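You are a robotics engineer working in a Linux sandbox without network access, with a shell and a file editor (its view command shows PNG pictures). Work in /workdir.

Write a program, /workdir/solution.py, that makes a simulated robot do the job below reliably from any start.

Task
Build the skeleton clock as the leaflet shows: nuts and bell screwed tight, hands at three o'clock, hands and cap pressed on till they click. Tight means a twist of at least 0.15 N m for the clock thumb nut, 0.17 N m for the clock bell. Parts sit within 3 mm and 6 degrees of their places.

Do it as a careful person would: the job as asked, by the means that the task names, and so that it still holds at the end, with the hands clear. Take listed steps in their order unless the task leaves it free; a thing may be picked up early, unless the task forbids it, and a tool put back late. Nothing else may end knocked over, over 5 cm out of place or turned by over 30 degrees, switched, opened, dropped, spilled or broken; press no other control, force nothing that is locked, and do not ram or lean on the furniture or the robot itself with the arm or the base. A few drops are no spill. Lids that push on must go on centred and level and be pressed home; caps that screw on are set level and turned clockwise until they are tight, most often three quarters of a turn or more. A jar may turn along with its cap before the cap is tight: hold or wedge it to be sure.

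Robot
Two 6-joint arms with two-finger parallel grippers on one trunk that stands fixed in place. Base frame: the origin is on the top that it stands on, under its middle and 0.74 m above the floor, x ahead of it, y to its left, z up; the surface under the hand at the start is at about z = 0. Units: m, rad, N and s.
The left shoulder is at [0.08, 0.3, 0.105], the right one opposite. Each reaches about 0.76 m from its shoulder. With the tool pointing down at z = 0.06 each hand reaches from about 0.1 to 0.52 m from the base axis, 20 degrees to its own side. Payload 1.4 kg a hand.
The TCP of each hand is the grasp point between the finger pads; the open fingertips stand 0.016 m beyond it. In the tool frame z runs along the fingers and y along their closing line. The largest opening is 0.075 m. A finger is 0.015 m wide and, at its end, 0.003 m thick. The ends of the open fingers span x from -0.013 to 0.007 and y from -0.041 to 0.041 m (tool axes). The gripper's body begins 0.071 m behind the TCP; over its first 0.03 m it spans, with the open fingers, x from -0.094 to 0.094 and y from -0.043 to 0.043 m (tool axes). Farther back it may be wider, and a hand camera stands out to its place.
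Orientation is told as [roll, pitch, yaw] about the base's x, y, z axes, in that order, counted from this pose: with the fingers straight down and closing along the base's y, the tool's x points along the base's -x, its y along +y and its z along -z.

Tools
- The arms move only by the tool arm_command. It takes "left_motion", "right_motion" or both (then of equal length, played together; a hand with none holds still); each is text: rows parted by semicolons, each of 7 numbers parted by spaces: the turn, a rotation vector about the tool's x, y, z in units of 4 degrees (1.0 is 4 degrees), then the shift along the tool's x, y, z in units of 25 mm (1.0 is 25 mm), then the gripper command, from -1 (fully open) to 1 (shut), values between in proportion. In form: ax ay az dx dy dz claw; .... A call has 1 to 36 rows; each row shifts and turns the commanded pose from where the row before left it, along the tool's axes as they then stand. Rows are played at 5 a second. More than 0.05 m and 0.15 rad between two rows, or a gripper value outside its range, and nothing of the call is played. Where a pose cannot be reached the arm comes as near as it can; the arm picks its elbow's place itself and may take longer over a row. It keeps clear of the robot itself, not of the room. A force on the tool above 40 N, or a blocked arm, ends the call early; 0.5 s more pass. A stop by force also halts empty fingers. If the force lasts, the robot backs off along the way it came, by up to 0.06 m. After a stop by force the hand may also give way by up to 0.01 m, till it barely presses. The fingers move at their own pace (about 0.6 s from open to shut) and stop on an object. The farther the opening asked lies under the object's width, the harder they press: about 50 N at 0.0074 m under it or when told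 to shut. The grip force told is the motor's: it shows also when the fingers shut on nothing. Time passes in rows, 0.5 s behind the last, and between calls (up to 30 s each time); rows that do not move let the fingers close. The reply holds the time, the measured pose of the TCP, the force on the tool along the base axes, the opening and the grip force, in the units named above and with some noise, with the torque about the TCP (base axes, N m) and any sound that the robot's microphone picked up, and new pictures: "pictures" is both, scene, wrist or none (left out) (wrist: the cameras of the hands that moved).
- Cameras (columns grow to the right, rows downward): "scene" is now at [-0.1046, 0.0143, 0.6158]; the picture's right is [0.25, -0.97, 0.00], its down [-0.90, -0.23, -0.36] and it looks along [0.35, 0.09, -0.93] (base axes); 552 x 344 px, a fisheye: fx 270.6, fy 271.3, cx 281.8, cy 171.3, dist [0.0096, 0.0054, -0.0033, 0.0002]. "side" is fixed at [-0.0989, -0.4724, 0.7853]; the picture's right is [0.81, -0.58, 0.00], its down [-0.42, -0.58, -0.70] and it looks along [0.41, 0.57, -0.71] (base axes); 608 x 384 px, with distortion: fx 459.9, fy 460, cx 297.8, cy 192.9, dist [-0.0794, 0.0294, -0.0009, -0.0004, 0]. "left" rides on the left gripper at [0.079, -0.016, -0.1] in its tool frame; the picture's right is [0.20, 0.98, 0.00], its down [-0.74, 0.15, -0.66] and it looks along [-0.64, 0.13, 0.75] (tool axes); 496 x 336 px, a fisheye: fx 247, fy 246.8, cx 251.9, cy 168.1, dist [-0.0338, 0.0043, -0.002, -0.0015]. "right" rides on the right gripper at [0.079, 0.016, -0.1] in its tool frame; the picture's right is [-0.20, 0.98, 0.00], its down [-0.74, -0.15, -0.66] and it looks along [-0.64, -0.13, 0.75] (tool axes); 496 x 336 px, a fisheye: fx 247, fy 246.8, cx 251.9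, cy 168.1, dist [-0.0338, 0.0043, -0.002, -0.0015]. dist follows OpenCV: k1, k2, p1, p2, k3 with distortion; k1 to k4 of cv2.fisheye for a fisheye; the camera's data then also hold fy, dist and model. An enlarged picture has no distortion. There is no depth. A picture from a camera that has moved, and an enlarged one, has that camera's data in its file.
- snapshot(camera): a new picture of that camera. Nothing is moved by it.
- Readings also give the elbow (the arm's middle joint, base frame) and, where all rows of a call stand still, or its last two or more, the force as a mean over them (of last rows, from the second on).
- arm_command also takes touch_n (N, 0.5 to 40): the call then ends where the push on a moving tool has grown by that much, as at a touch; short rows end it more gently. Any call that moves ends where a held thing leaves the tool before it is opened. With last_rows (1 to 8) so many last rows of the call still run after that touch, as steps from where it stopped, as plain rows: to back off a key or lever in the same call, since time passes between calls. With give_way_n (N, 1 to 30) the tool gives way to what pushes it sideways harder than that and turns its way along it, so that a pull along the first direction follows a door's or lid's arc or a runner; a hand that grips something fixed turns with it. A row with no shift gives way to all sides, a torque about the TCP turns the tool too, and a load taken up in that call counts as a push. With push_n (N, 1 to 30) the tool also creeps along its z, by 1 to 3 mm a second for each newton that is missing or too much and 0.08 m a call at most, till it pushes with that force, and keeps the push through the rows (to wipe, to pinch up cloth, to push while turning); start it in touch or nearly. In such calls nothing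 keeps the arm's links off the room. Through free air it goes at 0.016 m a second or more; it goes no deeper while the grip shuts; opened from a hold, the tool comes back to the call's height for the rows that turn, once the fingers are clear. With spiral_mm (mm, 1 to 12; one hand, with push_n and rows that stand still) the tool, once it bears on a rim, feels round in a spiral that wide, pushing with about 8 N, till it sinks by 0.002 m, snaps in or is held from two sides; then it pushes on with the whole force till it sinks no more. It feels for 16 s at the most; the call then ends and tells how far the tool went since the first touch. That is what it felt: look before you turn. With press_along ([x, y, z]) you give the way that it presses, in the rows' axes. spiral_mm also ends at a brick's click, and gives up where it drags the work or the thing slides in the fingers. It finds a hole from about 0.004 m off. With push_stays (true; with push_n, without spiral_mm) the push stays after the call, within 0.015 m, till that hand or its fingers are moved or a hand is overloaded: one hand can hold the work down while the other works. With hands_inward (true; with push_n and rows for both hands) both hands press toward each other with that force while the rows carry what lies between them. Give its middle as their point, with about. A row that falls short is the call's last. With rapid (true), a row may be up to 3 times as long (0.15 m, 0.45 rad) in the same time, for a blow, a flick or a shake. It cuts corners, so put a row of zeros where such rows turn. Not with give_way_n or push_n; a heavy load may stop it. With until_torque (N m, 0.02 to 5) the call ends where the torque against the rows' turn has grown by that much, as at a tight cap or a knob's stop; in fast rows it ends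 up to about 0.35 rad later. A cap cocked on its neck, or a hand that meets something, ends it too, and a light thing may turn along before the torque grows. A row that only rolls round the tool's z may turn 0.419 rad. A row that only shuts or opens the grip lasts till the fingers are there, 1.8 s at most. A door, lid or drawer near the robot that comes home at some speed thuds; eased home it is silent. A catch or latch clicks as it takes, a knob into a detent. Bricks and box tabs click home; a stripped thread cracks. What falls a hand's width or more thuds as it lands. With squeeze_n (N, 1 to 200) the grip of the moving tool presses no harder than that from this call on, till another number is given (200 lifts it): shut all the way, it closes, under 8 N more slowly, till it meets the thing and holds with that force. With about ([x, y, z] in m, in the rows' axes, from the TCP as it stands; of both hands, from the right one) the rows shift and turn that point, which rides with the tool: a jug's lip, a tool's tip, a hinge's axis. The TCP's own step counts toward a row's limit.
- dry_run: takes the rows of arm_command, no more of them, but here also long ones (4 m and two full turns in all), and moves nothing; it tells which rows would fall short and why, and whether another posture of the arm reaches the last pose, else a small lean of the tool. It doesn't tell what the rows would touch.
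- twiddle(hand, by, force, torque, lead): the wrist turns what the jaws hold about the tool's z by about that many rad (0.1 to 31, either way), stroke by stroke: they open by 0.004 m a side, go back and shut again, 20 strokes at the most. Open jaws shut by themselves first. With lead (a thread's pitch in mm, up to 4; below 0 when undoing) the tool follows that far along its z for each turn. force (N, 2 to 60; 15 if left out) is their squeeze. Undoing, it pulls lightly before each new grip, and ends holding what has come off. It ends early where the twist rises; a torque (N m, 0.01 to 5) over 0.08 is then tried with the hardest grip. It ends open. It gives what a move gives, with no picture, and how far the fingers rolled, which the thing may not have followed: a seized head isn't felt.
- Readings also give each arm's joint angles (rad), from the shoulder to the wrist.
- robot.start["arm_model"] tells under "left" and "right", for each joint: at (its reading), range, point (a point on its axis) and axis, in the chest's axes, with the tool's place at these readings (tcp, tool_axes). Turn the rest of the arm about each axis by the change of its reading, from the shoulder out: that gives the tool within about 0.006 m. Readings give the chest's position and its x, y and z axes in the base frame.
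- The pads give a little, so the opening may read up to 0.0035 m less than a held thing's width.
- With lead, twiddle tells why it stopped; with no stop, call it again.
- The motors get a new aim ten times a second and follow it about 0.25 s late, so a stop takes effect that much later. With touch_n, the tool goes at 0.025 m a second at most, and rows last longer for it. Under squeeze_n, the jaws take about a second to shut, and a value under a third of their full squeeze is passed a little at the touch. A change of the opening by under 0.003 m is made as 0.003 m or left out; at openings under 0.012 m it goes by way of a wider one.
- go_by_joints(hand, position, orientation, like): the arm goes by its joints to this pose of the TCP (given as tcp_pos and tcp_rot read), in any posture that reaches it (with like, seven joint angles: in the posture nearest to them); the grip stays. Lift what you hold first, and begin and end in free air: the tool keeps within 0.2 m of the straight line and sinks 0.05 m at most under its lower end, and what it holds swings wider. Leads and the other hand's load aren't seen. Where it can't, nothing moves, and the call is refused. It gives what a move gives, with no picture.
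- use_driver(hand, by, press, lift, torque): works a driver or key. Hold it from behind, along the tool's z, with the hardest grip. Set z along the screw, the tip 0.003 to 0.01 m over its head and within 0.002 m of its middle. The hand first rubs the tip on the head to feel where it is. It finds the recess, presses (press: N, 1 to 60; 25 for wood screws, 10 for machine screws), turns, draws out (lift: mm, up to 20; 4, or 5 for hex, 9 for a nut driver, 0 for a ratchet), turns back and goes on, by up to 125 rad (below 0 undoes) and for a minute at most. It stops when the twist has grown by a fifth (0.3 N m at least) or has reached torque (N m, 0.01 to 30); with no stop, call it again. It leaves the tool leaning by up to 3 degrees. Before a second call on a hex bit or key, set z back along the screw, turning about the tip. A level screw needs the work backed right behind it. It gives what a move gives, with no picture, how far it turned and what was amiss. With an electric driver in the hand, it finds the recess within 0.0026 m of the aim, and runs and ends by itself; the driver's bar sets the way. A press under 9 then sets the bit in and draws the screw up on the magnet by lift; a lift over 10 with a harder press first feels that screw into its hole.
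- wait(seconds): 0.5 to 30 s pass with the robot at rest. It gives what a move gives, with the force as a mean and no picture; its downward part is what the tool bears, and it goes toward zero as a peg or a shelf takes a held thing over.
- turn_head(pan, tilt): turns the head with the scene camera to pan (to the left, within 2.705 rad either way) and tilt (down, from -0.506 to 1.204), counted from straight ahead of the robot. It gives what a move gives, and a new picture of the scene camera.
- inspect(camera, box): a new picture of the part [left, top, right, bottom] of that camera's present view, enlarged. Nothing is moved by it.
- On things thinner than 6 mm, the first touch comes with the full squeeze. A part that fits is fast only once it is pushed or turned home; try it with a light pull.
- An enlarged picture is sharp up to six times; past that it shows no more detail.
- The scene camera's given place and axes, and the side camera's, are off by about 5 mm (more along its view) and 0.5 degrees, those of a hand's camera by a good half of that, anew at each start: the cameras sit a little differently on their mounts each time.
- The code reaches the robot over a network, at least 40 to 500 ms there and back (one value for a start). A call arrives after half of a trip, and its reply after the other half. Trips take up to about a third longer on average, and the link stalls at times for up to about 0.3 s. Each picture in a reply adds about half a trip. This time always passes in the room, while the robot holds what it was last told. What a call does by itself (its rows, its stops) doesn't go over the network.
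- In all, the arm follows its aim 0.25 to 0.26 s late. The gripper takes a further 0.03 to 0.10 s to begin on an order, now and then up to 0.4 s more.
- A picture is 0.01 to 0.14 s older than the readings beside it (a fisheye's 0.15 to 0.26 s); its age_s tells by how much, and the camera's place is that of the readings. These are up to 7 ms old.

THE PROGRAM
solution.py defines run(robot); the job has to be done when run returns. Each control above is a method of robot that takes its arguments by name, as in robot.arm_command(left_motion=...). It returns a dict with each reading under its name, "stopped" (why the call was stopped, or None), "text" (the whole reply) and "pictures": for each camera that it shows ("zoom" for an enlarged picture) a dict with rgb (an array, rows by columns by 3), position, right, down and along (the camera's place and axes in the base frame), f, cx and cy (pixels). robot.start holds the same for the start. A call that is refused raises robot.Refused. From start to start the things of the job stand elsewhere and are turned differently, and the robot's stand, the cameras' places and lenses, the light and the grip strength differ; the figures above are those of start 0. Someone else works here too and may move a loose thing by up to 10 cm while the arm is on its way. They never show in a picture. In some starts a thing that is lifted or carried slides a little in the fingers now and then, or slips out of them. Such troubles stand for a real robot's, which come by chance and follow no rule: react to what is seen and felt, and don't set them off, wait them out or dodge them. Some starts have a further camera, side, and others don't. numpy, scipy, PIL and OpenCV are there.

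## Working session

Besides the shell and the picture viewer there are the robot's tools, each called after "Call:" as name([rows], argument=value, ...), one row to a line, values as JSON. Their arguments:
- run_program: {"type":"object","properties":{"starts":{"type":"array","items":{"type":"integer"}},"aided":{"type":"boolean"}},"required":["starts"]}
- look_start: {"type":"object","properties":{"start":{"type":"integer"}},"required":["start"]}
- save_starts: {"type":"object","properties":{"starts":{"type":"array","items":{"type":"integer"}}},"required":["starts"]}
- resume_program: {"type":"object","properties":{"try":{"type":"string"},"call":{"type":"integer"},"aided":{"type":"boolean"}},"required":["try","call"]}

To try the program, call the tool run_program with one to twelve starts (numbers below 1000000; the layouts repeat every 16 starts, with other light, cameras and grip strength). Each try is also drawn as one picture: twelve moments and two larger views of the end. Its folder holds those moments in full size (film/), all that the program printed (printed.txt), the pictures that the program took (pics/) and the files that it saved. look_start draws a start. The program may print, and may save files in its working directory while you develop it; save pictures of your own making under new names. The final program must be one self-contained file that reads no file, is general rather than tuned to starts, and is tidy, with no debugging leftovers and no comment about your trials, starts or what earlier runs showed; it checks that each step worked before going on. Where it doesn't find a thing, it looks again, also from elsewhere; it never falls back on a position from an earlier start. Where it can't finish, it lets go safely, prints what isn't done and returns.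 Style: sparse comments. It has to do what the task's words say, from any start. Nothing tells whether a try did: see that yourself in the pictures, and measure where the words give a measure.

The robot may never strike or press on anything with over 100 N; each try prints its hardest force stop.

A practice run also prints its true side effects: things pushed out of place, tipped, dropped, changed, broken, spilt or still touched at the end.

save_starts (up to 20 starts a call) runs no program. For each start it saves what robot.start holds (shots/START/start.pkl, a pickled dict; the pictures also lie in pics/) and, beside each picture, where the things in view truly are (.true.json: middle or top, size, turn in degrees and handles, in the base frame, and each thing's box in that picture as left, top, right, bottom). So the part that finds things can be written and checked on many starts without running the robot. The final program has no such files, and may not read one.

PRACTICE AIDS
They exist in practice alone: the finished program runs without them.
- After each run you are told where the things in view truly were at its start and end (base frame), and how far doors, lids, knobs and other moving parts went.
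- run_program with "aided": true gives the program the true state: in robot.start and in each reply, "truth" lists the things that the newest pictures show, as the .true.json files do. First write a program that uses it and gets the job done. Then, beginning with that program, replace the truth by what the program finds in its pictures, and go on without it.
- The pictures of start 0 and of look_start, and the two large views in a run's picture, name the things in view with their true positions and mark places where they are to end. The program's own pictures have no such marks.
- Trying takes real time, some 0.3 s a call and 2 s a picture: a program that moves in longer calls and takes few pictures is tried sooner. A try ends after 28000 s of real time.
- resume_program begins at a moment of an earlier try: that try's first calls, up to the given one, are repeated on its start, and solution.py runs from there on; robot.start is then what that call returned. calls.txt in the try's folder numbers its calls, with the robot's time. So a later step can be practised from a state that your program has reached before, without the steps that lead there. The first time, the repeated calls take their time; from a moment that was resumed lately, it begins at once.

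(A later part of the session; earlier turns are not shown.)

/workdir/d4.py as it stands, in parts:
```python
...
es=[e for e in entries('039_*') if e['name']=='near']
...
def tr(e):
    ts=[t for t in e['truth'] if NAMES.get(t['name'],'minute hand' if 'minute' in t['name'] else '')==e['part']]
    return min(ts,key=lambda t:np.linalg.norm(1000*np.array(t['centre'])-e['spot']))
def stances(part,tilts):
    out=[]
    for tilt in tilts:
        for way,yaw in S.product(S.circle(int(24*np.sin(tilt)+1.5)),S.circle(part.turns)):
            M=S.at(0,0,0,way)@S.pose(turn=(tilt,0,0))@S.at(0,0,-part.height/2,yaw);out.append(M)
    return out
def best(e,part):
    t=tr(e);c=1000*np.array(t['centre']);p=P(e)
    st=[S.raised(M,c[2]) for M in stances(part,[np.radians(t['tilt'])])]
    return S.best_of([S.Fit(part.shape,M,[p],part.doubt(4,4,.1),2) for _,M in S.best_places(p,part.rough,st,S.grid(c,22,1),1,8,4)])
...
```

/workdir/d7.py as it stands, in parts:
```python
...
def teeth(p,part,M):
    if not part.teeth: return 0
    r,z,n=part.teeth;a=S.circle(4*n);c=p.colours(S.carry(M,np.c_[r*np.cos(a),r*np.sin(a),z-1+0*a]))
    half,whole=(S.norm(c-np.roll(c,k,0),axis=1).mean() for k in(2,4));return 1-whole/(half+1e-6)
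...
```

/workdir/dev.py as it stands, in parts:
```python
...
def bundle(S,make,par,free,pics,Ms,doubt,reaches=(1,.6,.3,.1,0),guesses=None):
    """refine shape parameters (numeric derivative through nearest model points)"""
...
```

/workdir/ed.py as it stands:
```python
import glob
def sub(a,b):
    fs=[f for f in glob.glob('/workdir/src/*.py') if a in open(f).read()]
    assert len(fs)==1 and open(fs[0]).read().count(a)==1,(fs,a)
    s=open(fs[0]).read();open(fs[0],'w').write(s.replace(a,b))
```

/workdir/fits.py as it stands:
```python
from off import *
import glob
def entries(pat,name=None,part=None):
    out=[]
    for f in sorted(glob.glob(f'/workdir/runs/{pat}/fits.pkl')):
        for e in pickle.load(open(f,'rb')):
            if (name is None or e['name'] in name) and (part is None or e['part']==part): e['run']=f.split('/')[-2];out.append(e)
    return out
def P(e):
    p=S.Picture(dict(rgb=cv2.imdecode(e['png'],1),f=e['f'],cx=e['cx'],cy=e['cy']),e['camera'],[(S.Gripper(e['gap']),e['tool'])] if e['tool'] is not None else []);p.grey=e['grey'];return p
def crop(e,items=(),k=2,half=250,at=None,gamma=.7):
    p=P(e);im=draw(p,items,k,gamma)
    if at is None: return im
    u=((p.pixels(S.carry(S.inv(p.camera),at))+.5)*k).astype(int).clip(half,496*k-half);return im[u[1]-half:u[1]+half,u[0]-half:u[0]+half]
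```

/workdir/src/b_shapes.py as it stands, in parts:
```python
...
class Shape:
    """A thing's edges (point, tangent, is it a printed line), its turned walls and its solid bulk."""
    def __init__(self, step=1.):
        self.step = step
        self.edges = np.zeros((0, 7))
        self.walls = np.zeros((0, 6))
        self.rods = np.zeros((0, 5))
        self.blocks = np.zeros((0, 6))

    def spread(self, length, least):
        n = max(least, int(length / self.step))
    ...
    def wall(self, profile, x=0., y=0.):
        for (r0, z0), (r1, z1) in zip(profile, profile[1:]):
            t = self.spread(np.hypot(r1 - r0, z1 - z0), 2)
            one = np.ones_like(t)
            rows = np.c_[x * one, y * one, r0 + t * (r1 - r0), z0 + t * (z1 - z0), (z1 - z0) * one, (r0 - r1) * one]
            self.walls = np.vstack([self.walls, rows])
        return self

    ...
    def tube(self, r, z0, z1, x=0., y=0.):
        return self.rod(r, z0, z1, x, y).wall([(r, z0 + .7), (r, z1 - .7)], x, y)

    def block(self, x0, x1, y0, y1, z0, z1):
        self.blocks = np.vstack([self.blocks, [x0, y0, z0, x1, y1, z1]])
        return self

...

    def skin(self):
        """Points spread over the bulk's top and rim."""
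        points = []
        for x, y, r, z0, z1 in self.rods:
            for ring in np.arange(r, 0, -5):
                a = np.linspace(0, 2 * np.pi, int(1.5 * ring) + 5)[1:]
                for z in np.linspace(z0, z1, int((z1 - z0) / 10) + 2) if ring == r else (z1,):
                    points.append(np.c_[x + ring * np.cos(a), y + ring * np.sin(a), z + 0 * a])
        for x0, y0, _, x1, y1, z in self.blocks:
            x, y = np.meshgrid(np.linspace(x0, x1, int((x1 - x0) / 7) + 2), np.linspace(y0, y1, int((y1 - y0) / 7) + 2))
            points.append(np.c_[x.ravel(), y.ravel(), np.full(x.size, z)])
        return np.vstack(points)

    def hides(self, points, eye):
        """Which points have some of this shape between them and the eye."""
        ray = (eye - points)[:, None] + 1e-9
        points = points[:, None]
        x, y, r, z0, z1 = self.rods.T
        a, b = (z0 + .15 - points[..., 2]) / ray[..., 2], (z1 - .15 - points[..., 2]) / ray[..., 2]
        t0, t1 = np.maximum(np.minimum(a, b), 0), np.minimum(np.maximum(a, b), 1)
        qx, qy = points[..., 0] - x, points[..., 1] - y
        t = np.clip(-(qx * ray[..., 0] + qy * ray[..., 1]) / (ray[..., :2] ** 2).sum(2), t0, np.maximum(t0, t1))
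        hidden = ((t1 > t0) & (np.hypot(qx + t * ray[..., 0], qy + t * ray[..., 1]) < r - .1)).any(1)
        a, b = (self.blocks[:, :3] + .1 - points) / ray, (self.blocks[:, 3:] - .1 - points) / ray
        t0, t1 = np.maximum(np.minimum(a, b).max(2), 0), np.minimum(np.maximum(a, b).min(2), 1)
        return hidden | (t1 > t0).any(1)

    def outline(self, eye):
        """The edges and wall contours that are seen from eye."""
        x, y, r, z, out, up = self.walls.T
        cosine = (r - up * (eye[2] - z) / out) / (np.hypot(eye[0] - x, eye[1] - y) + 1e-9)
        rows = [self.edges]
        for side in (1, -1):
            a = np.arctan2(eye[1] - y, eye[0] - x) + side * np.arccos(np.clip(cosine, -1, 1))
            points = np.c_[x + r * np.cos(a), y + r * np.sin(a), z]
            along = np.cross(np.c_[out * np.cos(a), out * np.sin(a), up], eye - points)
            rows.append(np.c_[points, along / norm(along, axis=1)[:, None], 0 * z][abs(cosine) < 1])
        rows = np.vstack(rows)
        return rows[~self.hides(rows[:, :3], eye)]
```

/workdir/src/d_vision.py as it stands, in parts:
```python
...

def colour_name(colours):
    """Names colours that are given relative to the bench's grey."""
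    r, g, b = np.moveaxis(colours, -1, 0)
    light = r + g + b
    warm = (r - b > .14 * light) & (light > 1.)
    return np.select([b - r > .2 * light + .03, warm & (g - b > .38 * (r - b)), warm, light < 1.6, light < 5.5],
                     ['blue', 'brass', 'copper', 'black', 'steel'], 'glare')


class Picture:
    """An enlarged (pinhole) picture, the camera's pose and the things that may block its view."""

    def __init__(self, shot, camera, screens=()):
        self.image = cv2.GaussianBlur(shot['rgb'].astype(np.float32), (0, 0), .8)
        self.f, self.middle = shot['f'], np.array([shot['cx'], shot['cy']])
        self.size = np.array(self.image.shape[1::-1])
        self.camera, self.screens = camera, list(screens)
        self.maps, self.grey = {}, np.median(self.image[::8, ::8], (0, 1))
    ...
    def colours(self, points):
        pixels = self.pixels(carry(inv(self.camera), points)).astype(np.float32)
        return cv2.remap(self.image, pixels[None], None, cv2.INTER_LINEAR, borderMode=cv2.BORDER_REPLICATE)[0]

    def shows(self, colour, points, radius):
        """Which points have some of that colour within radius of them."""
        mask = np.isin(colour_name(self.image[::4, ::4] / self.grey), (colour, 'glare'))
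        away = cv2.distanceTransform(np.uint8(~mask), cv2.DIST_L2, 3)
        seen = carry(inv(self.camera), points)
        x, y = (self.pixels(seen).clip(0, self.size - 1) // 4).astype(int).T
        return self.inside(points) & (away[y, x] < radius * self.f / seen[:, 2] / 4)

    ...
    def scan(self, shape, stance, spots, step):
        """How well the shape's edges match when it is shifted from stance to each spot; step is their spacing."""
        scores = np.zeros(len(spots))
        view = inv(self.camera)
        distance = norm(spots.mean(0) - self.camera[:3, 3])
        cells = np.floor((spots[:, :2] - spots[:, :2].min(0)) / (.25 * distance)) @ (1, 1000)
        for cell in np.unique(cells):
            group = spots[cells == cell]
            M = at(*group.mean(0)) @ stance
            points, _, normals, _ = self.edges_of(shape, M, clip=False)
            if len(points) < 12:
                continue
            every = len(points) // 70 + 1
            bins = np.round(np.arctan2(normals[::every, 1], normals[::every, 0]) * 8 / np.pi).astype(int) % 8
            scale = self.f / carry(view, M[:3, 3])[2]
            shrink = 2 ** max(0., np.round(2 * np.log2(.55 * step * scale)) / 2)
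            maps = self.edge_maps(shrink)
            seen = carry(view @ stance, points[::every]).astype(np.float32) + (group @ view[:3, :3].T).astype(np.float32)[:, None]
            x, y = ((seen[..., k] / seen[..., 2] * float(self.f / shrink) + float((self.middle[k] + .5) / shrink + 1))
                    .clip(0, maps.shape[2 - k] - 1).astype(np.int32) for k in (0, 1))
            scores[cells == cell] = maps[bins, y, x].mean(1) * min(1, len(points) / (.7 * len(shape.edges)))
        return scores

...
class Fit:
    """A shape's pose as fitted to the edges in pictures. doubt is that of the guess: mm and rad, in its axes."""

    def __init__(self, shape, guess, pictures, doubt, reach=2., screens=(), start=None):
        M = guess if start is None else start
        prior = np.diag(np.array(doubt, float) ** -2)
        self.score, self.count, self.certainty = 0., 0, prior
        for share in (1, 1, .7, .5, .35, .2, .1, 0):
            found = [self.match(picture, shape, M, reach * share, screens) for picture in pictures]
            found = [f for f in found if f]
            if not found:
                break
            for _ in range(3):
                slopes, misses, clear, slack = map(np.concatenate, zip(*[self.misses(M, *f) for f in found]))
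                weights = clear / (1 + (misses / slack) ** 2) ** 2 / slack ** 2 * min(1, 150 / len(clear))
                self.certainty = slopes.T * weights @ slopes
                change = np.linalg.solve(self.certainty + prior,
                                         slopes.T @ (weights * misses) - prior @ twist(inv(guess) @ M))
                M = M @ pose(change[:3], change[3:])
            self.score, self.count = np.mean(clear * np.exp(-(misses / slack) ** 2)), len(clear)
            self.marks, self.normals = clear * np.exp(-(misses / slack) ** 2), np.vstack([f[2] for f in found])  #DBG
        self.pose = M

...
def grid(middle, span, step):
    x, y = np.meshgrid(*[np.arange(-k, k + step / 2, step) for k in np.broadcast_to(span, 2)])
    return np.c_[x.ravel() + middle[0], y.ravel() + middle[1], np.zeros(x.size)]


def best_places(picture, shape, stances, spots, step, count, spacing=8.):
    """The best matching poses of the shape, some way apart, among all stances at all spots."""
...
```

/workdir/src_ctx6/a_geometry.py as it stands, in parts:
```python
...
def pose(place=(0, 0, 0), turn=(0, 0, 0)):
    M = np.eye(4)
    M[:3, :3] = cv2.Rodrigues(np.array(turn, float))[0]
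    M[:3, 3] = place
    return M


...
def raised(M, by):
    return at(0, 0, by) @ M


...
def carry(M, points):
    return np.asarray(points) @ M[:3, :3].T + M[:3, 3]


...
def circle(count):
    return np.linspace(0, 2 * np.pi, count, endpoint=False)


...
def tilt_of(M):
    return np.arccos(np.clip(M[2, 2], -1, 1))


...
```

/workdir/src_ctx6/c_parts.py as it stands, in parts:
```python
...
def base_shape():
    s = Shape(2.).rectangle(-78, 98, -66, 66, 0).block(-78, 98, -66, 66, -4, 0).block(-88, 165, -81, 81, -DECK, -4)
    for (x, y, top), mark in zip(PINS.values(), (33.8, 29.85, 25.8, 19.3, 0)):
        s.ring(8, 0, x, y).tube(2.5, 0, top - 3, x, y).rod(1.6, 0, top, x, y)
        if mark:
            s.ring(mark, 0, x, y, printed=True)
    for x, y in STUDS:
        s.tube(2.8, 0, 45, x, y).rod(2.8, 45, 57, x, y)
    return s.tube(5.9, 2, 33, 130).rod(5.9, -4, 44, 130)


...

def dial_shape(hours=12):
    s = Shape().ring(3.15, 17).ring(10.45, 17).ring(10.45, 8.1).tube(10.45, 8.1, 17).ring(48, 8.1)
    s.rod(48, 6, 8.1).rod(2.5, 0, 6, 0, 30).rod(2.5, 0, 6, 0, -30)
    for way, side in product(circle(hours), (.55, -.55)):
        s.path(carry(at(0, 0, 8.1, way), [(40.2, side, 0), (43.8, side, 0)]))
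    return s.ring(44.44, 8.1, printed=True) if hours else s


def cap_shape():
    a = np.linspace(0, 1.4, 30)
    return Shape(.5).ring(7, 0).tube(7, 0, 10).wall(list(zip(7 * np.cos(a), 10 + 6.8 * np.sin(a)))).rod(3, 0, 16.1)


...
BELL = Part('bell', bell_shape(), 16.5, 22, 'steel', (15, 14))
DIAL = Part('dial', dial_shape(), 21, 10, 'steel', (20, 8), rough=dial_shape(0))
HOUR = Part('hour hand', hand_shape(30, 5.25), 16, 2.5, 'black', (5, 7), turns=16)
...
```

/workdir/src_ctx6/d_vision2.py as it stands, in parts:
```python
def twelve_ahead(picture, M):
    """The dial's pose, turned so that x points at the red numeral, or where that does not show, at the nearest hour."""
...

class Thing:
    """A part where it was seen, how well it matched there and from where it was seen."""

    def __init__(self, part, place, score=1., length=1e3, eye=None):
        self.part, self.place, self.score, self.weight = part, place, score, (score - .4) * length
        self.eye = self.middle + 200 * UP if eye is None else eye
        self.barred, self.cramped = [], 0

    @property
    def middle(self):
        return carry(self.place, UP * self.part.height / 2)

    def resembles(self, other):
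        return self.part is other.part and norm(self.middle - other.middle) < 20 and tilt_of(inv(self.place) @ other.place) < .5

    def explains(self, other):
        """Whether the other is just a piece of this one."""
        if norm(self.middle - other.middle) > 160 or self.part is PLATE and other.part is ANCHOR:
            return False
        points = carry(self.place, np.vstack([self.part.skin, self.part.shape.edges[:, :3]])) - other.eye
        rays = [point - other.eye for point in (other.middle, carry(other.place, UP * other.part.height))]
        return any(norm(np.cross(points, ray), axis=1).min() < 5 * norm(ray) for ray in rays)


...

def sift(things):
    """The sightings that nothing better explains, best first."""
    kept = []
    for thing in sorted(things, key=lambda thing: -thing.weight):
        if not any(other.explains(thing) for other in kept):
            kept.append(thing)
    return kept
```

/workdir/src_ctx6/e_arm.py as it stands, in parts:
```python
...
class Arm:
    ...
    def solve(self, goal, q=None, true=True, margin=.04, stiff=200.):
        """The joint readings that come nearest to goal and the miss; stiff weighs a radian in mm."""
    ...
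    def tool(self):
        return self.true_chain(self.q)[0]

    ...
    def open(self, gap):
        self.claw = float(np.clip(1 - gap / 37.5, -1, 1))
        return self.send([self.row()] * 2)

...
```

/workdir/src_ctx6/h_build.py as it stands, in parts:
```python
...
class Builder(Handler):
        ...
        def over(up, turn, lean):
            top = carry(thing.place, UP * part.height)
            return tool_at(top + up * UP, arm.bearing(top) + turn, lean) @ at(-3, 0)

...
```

```bash
cd /workdir && grep -h "EVENT" runs/03[89]*/out.txt | sed 's/EVENT [0-9]*//' | cut -c1-110 | sort | uniq -c | sort -rn | head -8; python - <<'E'
from ed import sub
sub('''        self.blocks = np.zeros((0, 6))
''','''        self.blocks = np.zeros((0, 6))
        self.domes = []
''')
sub('''    def block(self, x0''','''    def dome(self, r, z):
        self.domes.append((r, z * UP))
        return self

    def block(self, x0''')
sub('''    def skin(self):''','''    def core(self):
        """What of it is round about z."""
        core, e = Shape(self.step), self.edges
        core.edges = e[abs((e[:, :2] * e[:, 3:5]).sum(1)) + e[:, 6] < 1e-6]
        core.walls, core.domes, core.rods = self.walls, self.domes, self.rods[~self.rods[:, :2].any(1)]
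        return core

    def skin(self):''')
sub('''        rows = np.vstack(rows)
        return rows[~self.hides''','''        for r, middle in self.domes:
            ray = (eye - middle) / norm(eye - middle)
            half = Shape(self.step).ring(r, 0).edges
            half = half[half[:, 0] < 0]
            M = at(*middle, np.arctan2(ray[1], ray[0])) @ pose(turn=(0, np.arccos(ray[2]), 0))
            rows.append(np.c_[carry(M, half[:, :3]), half[:, 3:6] @ M[:3, :3].T, half[:, 6]])
        rows = np.vstack(rows)
        return rows[~self.hides''')
sub('''    a = np.linspace(0, 1.4, 30)
    return Shape(.5).ring(3.2, 0).ring(7, 0).tube(7, 0, 10).wall(list(zip(7 * np.cos(a), 10 + 6.8 * np.sin(a)))).rod(3, 0, 16.1)''',
'''    return Shape(.5).ring(3.2, 0).ring(7, 0).tube(7, 0, 10).dome(7, 9.8).rod(3, 0, 16.1)''')
sub("def dial_shape(hours=12):","def dial_shape():")
sub("product(circle(hours), (.55, -.55))","product(circle(12), (.55, -.55))")
sub("printed=True) if hours else s","printed=True)")
sub(", rough=dial_shape(0))",")")
sub('''    It is looked for turns ways round, or by a rough shape; teeth are given by radius, height and number."""''','''    It is looked for turns ways round; teeth are given by radius, height and number."""''')
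sub("turns=1, rough=None, teeth=None):","turns=1, teeth=None):")
sub('''        self.skin, self.rough, self.keyed, self.teeth = shape.skin(), rough or shape, turns > 1 or rough is not None, teeth
''','''        self.skin, self.core, self.teeth = shape.skin(), shape.core(), teeth
        self.points, self.keyed = np.vstack([self.skin, shape.edges[:, :3]]), len(self.core.edges) < len(shape.edges)
''')
sub('''            self.rough = Shape(shape.step).add(shape, np.eye(4), True).ring(teeth[0] - .8, teeth[1])
''','''            self.core.ring(teeth[0] - .8, teeth[1])
        self.rough = shape if turns > 1 else self.core
''')
sub('''            for way, yaw in product(circle(int(18 * np.sin(tilt) + 4) if .01 < tilt < 3.1 else 1), circle(self.turns)):
''','''            ways = circle(int(18 * np.sin(tilt) + 4) if .01 < tilt < 3.1 else 1)
            for way, yaw in product(ways, circle(1 if tipped else self.turns)):
''')
sub('''    def hides(self, points, eye):
        shares''','''    def lowest_finger(self, tool):
        x, y, z = tool[2, :3]
        corners = np.minimum(np.multiply(self.BACK, x), 7 * x) - np.add(self.THICK, self.half) * abs(y) + np.multiply(self.LEVELS, z)
        return tool[2, 3] + corners.min()

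    def hides(self, points, eye):
        shares''')
s=open('src/d_vision.py').read()
a=s.index('def colour_name');b=s.index('class Picture')
s=s[:a]+'''def coloured(name, colours):
    """Whether colours, given relative to the bench's grey, can be those of that stuff."""
    r, g, b = np.moveaxis(colours, -1, 0)
    light = r + g + b + .02
    warmth, yellow = (r - b) / light, g - b > .37 * (r - b)
    return (light > 5.5) | {'brass': (warmth > .17) & yellow, 'copper': (warmth > .12) & ~yellow,
                            'blue': (warmth < -.06) & (light < 1.3), 'black': (abs(warmth) < .25) & (light < 1.4),
                            'steel': (abs(warmth) < .2) & (light > .7)}[name]


'''+s[b:]
open('src/d_vision.py','w').write(s)
sub("np.isin(colour_name(self.image[::4, ::4] / self.grey), (colour, 'glare'))","coloured(colour, self.image[::4, ::4] / self.grey)")
sub('''maps[bins, y, x].mean(1) * min(1, len(points) / (.7 * len(shape.edges)))''','''maps[bins, y, x].mean(1) * min(1, 2.2 - 2.2 * abs(np.exp(.25j * np.pi * bins).mean()))''')
sub('''        self.score, self.count, self.certainty = 0., 0, prior
''','''        self.score = self.weakest = self.count = 0
''')
sub('''                self.certainty = slopes.T * weights @ slopes
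                change = np.linalg.solve(self.certainty + prior,
''','''                change = np.linalg.solve(slopes.T * weights @ slopes + prior,
''')
sub('''            self.score, self.count = np.mean(clear * np.exp(-(misses / slack) ** 2)), len(clear)
            self.marks, self.normals = clear * np.exp(-(misses / slack) ** 2), np.vstack([f[2] for f in found])  #DBG
''','''            marks, (nx, ny) = clear * np.exp(-(misses / slack) ** 2), np.vstack([f[2] for f in found]).T
            ways = np.round(np.arctan2(ny, nx) * 4 / np.pi).astype(int) % 4
            self.score, self.count = marks.mean(), len(marks)
            self.weakest = ((np.bincount(ways, marks, 4) + 1) / (np.bincount(ways, minlength=4) + 3)).min()
''')
sub('''doubt is that of the guess: mm and rad, in its axes."""''','''doubt is that of the guess: mm and rad, in its axes.
    score is the share of its edges that match, weakest that share among the edges of the worst direction."""''')
s=open('src/d_vision2.py').read()
a=s.index('class Thing:');b=s.index('def sift')
s=s[:a]+'''def rating(picture, part, fit):
    """How surely a fit shows the part: by its edges, its colour and its teeth."""
    colour = np.median(picture.colours(carry(fit.pose, part.patch)), 0) / picture.grey
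    score = fit.score + .5 * min(fit.weakest - fit.score + .15, 0) - .25 * (not coloured(part.colour, colour))
    if part.teeth:
        radius, height, count = part.teeth
        a = circle(4 * count)
        ring = picture.colours(carry(fit.pose, np.c_[radius * np.cos(a), radius * np.sin(a), height - 1 + 0 * a]))
        half, whole = (norm(ring - np.roll(ring, k, 0), axis=1).mean() for k in (2, 4))
        score += .3 * np.clip(1 - whole / (half + .01), -.5, .5)
    return score


class Thing:
    """A part where it was seen, how well it matched there and from where it was seen."""

    def __init__(self, part, place, score=1., length=1e3, eye=None):
        self.part, self.place, self.score, self.weight = part, place, score, (score - .4) * length
        self.eye, self.sure = self.middle + 200 * UP if eye is None else eye, eye is None

    @property
    def middle(self):
        return carry(self.place, UP * self.part.height / 2)

    @property
    def heights(self):
        return carry(self.place, self.part.skin)[:, 2]

    def resembles(self, other):
        return self.part is other.part and norm(self.middle - other.middle) < 20

    def explains(self, other):
        """Whether the other is just a piece of this one."""
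        if norm(self.middle - other.middle) > 160 or self.part is PLATE and other.part.colour != 'brass':
            return False
        points = carry(self.place, self.part.points) - other.eye
        rays = [point - other.eye for point in (other.middle, carry(other.place, UP * other.part.height))]
        return any(norm(np.cross(points, ray), axis=1).min() < 5 * norm(ray) for ray in rays)


def sightings(picture, part, middle, span, tipped, floor=0.):
    """What looks like the part, upright or tipped, within span of middle."""
    step = float(np.clip(span / 20, 1.5, 2.5))
    spots = grid(middle, span, step) + floor * UP
    spots = spots[norm(spots[:, :2] - middle[:2], axis=1) <= span]
    spots = spots[picture.shows(part.colour, spots + UP * part.height / 2, part.height / 2 + 6)]
    if not len(spots):
        return []
    found, doubt = [], part.doubt(4, 6, .15 if tipped or part is DIAL else .04)
    shape = part.core if tipped else part.rough
    for match, M in best_places(picture, shape, part.stances(tipped), spots, step, 14 if tipped else 4, 14):
        if match < .12:
            break
        if part is DIAL:
            M = twelve_ahead(picture, Fit(shape, M, [picture], doubt, 2.5).pose)
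        elif part.keyed and tipped:
            M = Fit(shape, M, [picture], doubt, 2.5).pose
            turned = [M @ at(0, 0, 0, yaw) for yaw in circle(2 * part.turns)]
            M = max(turned, key=lambda M: picture.scan(part.shape, M, np.zeros((1, 3)), step)[0])
        fit = Fit(part.shape, M, [picture], doubt, 1 if part is DIAL else 2 + .5 * tipped)
        low = carry(fit.pose, part.skin)[:, 2].min() - floor
        score = rating(picture, part, fit) - .02 * max(-5 - low, low - 15, 0) - .1 * (tipped and part in (NUT, CAP))
        if score > .45 and fit.count > .6 * len(part.shape.outline(carry(inv(fit.pose), picture.camera[:3, 3]))):
            found.append(Thing(part, fit.pose, score, fit.count * part.shape.step, picture.camera[:3, 3]))
    return sorted(found, key=lambda thing: -thing.weight)


def agreed(part, guesses, pictures):
    """The thing that all the pictures bear out best, of those guessed and the same turned over."""
    things = []
    for guess in guesses + [part.flipped(guess) for guess in guesses]:
        place = Fit(part.shape, guess, pictures, part.doubt(4, 4, .12), 2.5).pose
        fits = [Fit(part.shape, place, [picture], part.doubt(1, 1, .025), 1) for picture in pictures]
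        scores = np.array([rating(picture, part, fit) for picture, fit in zip(pictures, fits)])
        thing = Thing(part, place, np.sort(scores)[-2:].mean())
        things.append((((scores - .35) * [fit.count for fit in fits]).sum(), thing))
    return max(things, key=lambda pair: pair[0])[1]


'''+s[b:]
open('src/d_vision2.py','w').write(s)
E
cat > d11.py <<'E'
"""offline: seek on the wide pictures of dropped parts, then agree on near pictures"""
from d4 import *
import sys
E=entries('039_start[34][83]');G={}
for e in E: G.setdefault((e['run'],e['part'],tuple(e['spot'].round())),[]).append(e)
for k,g in list(G.items())[int(sys.argv[1])::2]:
    part=[p for p in S.LOOSE if p.name==k[1]][0];t0=time.time()
    try: t=tr([e for e in g if e['truth']][0]);c=1000*np.array(t['centre'])
    except (ValueError,IndexError): t=None
    rows=[];first=None
    for e in [e for e in g if e['name']=='wide'][:2]:
        p=P(e);ss=S.sift([x for tp in(False,True) for x in S.sightings(p,part,e['spot'],100,tp)]);ss=sorted(ss,key=lambda x:-x.score)
        first=first or (ss and ss[0])
        rows.append(' '.join('%.2f/%d°%s'%(x.score,np.degrees(S.tilt_of(x.place)),'*' if t and S.norm((x.middle-c)[:2])<18 else '') for x in ss[:3]))
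    ps=[P(e) for e in g if e['name']=='near'] or [P(e) for e in g]
    ag=''
    if first:
        gs=[first.place]+[x.place for p in ps[:2] for tp in(False,True) for x in S.sightings(p,part,first.middle,18,tp)[:3]]
        a=S.agreed(part,gs,ps);ag='%.2f/%d°'%(a.score,np.degrees(S.tilt_of(a.place)))
    print(k[0][-2:],k[1][:6],t and (t['tilt'],int(S.norm((c-g[0]['spot'])[:2]))),'|',' | '.join(rows),'=>',ag,'%.0fs'%(time.time()-t0))
E
(OMP_NUM_THREADS=1 python d11.py 0 > v/o0 & OMP_NUM_THREADS=1 python d11.py 1 > v/o1; wait); sort v/o0 v/o1
```

```text
      1     thud  [536. 503. 128.]
      1     thud  [380. 418. 148.]
      1     thud  [258. 319. 152.]
      1     thud  [ 296. -216.  113.]
      1     thud  [  31. -128.  112.]
      1     None stopped in row 5 (left hand): the held thing left the tool; the commanded pose i [ 30. 571. 180.]
33 barrel None | 0.86/0° | 0.84/1° => 0.85/2° 5s
33 brass  None | 0.73/3° | 0.72/2° => 0.70/2° 6s
33 copper None | 0.76/49° | 0.54/49° => 0.86/49° 4s
33 dial None | 0.69/0° | 0.73/0° => 0.75/0° 9s
33 hour h None | 0.78/177° 0.66/1° | 0.81/177° 0.66/0° => 0.79/178° 6s
33 minute None | 0.82/2° 0.57/176° | 0.85/0° 0.59/3° => 0.81/2° 7s
33 thumb  None | 0.69/2° 0.61/5° | 0.67/0° 0.62/2° => 0.69/2° 3s
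33 thumb  None | 0.75/0° 0.59/2° | 0.68/2° 0.57/3° => 0.75/0° 4s
38 barrel (0, 1) | 0.92/0°* | 0.91/0°* => 1.03/0° 5s
38 bell None | 0.57/120° |  => 0.61/122° 6s
38 brass  (36, 17) | 0.87/36°* 0.49/179° | 0.95/37°* 0.54/1° => 0.98/38° 5s
38 cap None | 0.87/85° | 0.77/66° 0.57/1° => -0.12/85° 1s
38 copper (0, 3) | 0.82/0°* | 0.82/0°* => 1.02/0° 5s
38 dial (14, 42) | 0.52/13°* 0.49/94° | 0.65/13°* => 0.90/13° 8s
38 escape (180, 70) |  |  =>  4s
38 hour h (180, 23) | 0.74/150°* | 0.79/179°* => 0.65/178° 6s
38 minute None | 0.59/11° 0.46/58° | 0.68/132° 0.60/132° 0.47/2° => 0.48/166° 6s
38 pillar (0, 2) | 0.73/0° 0.67/1°* | 0.81/0° 0.69/2°* => -0.25/0° 3s
38 thumb  (180, 50) | 0.68/1°* | 0.57/176°* => 0.78/2° 3s
38 thumb  (90, 16) | 0.81/0° 0.77/1° | 0.81/1° 0.77/1° 0.52/3°* => 0.91/1° 3s
43 barrel (0, 10) | 0.83/0°* | 0.78/3°* => 0.94/1° 5s
43 bell None | 0.76/117° | 0.69/134° => 0.57/101° 6s
43 brass  (36, 7) | 0.87/36°* | 0.82/37°* => 0.99/36° 6s
43 cap None | 0.68/59° | 0.71/31° 0.59/2° 0.50/2° => 0.26/148° 2s
43 copper (50, 9) | 0.61/49°* |  => 0.94/49° 4s
43 dial (9, 12) | 0.81/9°* | 0.86/8°* => 0.90/8° 9s
43 minute (180, 115) | 0.66/0° 0.65/69° 0.62/110° | 0.60/1° => 0.71/178° 7s
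43 pillar (105, 50) | 0.50/89°* | 0.75/105°* => 0.74/105° 6s
43 thumb  (0, 19) | 0.78/1°* 0.66/1° | 0.67/2°* 0.65/4° => 0.78/3° 3s
43 thumb  (0, 41) | 0.81/0°* 0.64/0° | 0.65/13° 0.52/1° => 0.79/0° 4s
```

```bash
cd /workdir && cat > d12.py <<'E'
from d4 import *
E=entries('039_start[34][83]');G={}
for e in E: G.setdefault((e['run'][-2:],e['part'],tuple(e['spot'].round())),[]).append(e)
ims=[]
for run,name in(('38','escape wheel'),('43','copper wheel')):
    g=[v for k,v in G.items() if k[:2]==(run,name)][0];part=[p for p in S.LOOSE if p.name==name][0]
    M0=best([e for e in g if e['name']=='near'][0],part).pose
    for e in [e for e in g if e['name']=='wide'][:2]:
        p=P(e);f=S.Fit(part.shape,M0,[p],part.doubt(4,6,.15),2.5)
        sp=S.grid(e['spot'],100,2.5);bp=S.best_places(p,part.core,part.stances(True),sp,2.5,14,14)
        print(name,'true fit %.2f/%d rating %.2f scan %.2f'%(f.score,f.count,S.rating(p,part,f),p.scan(part.core,f.pose,np.zeros((1,3)),2.5)[0]),'low',S.carry(f.pose,part.skin)[:,2].min().round(),'scale',(p.f/S.norm(M0[:3,3]-p.camera[:3,3])).round(1),' '.join('%.2f%s'%(m,'*%d'%np.degrees(S.tilt_of(S.inv(M0)@M)) if S.norm(S.carry(M,(0,0,20))-S.carry(M0,(0,0,20)))<14 else '') for m,M in bp))
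        ims.append(cv2.resize(crop(e,[(part.shape,f.pose)],1),(400,400),interpolation=cv2.INTER_AREA))
g=[v for k,v in G.items() if k[:2]==('38','thumb nut')][0];ps=[P(e) for e in g if e['name']=='near'];part=S.NUT
M0=best([e for e in g if e['name']=='near'][0],part).pose
for M in M0,part.flipped(M0),S.raised(part.flipped(M0),-4):
    pl=S.Fit(part.shape,M,ps,part.doubt(4,4,.12),2.5).pose;fs=[S.Fit(part.shape,pl,[p],part.doubt(1,1,.025),1) for p in ps]
    print(np.degrees(S.tilt_of(pl)).round(),S.carry(pl,part.skin)[:,2].min().round(1),[('%.2f/%d'%(f.score,f.count),round(S.rating(p,part,f),2)) for p,f in zip(ps,fs)])
cv2.imwrite('v/d1.jpg',np.hstack(ims)[...,::-1])
E
python d12.py
```

```text
escape wheel true fit 0.73/142 rating 0.88 scan 0.29 low -1.0 scale 1.8 0.47 0.44 0.42 0.41 0.41 0.40 0.39 0.39 0.39 0.38 0.38 0.37 0.37 0.37
escape wheel true fit 0.69/138 rating 0.84 scan 0.33 low -2.0 scale 1.7 0.44 0.44 0.43 0.43 0.42 0.41 0.41 0.40 0.40 0.40 0.40 0.39 0.39 0.39
copper wheel true fit 0.58/314 rating 0.61 scan 0.44 low 7.0 scale 1.5 0.39*158 0.39*168 0.39*11 0.37*122 0.37*155 0.36*160 0.36 0.35*102 0.35*108 0.35*154 0.35*152 0.35*11 0.35*6 0.35*122
copper wheel true fit 0.59/302 rating 0.42 scan 0.29 low 8.0 scale 1.5 0.39 0.38 0.36 0.35 0.34 0.33*138 0.33 0.32 0.31 0.30 0.30 0.30*126 0.29 0.29
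179.0 -8.1 [('0.56/266', np.float64(0.56)), ('0.18/266', np.float64(0.18))]
10.0 -14.2 [('0.41/150', np.float64(0.4)), ('0.11/149', np.float64(0.11))]
4.0 -10.0 [('0.54/149', np.float64(0.54)), ('0.17/149', np.float64(0.17))]
```

```bash
cd /workdir && cat > d13.py <<'E'
from d4 import *
def make(p):
    s=S.Shape(.7).ring(3.4,14).ring(11.04,14).ring(p['b'],0).ring(p['c'],0).ring(p['r'],0).ring(p['k'],p['z'])
    return s.tube(p['r'],0,p['z']).tube(12,p['z']+.3,13).rod(11,p['z'],14)
ids=(15,16,17,18,19);ps=[P(es[i]) for i in ids];Ms=[]
for i in ids:
    f=best(es[i],S.NUT);M=f.pose;c=1000*np.array(tr(es[i])['centre']);ray=S.carry(M,(0,0,7))-es[i]['camera'][:3,3]
    Ms.append(S.at(*ray*(c[2]+1-S.carry(M,(0,0,7))[2])/ray[2])@M)
par,Ms=bundle(S,make,dict(b=3.3,c=4.3,r=7.5,k=11.7,z=4),list('bcrkz'),ps,Ms,(2,2,.7,.03,.03,1e-4))
ims=[cv2.resize(crop(es[i],[(make(par),M)],3,260,S.carry(M,(0,0,7))),(400,400),interpolation=cv2.INTER_AREA) for i,M in zip(ids,Ms)]
cv2.imwrite('v/d1.jpg',np.hstack(ims[:4])[...,::-1])
E
python d13.py
```

```text
{'b': (3.1, 0.05), 'c': (4.19, 0.02), 'r': (7.54, 0.03), 'k': (11.11, 0.02), 'z': (3.97, 0.02)} [0.75 0.71 0.72 0.73 0.9 ]
```

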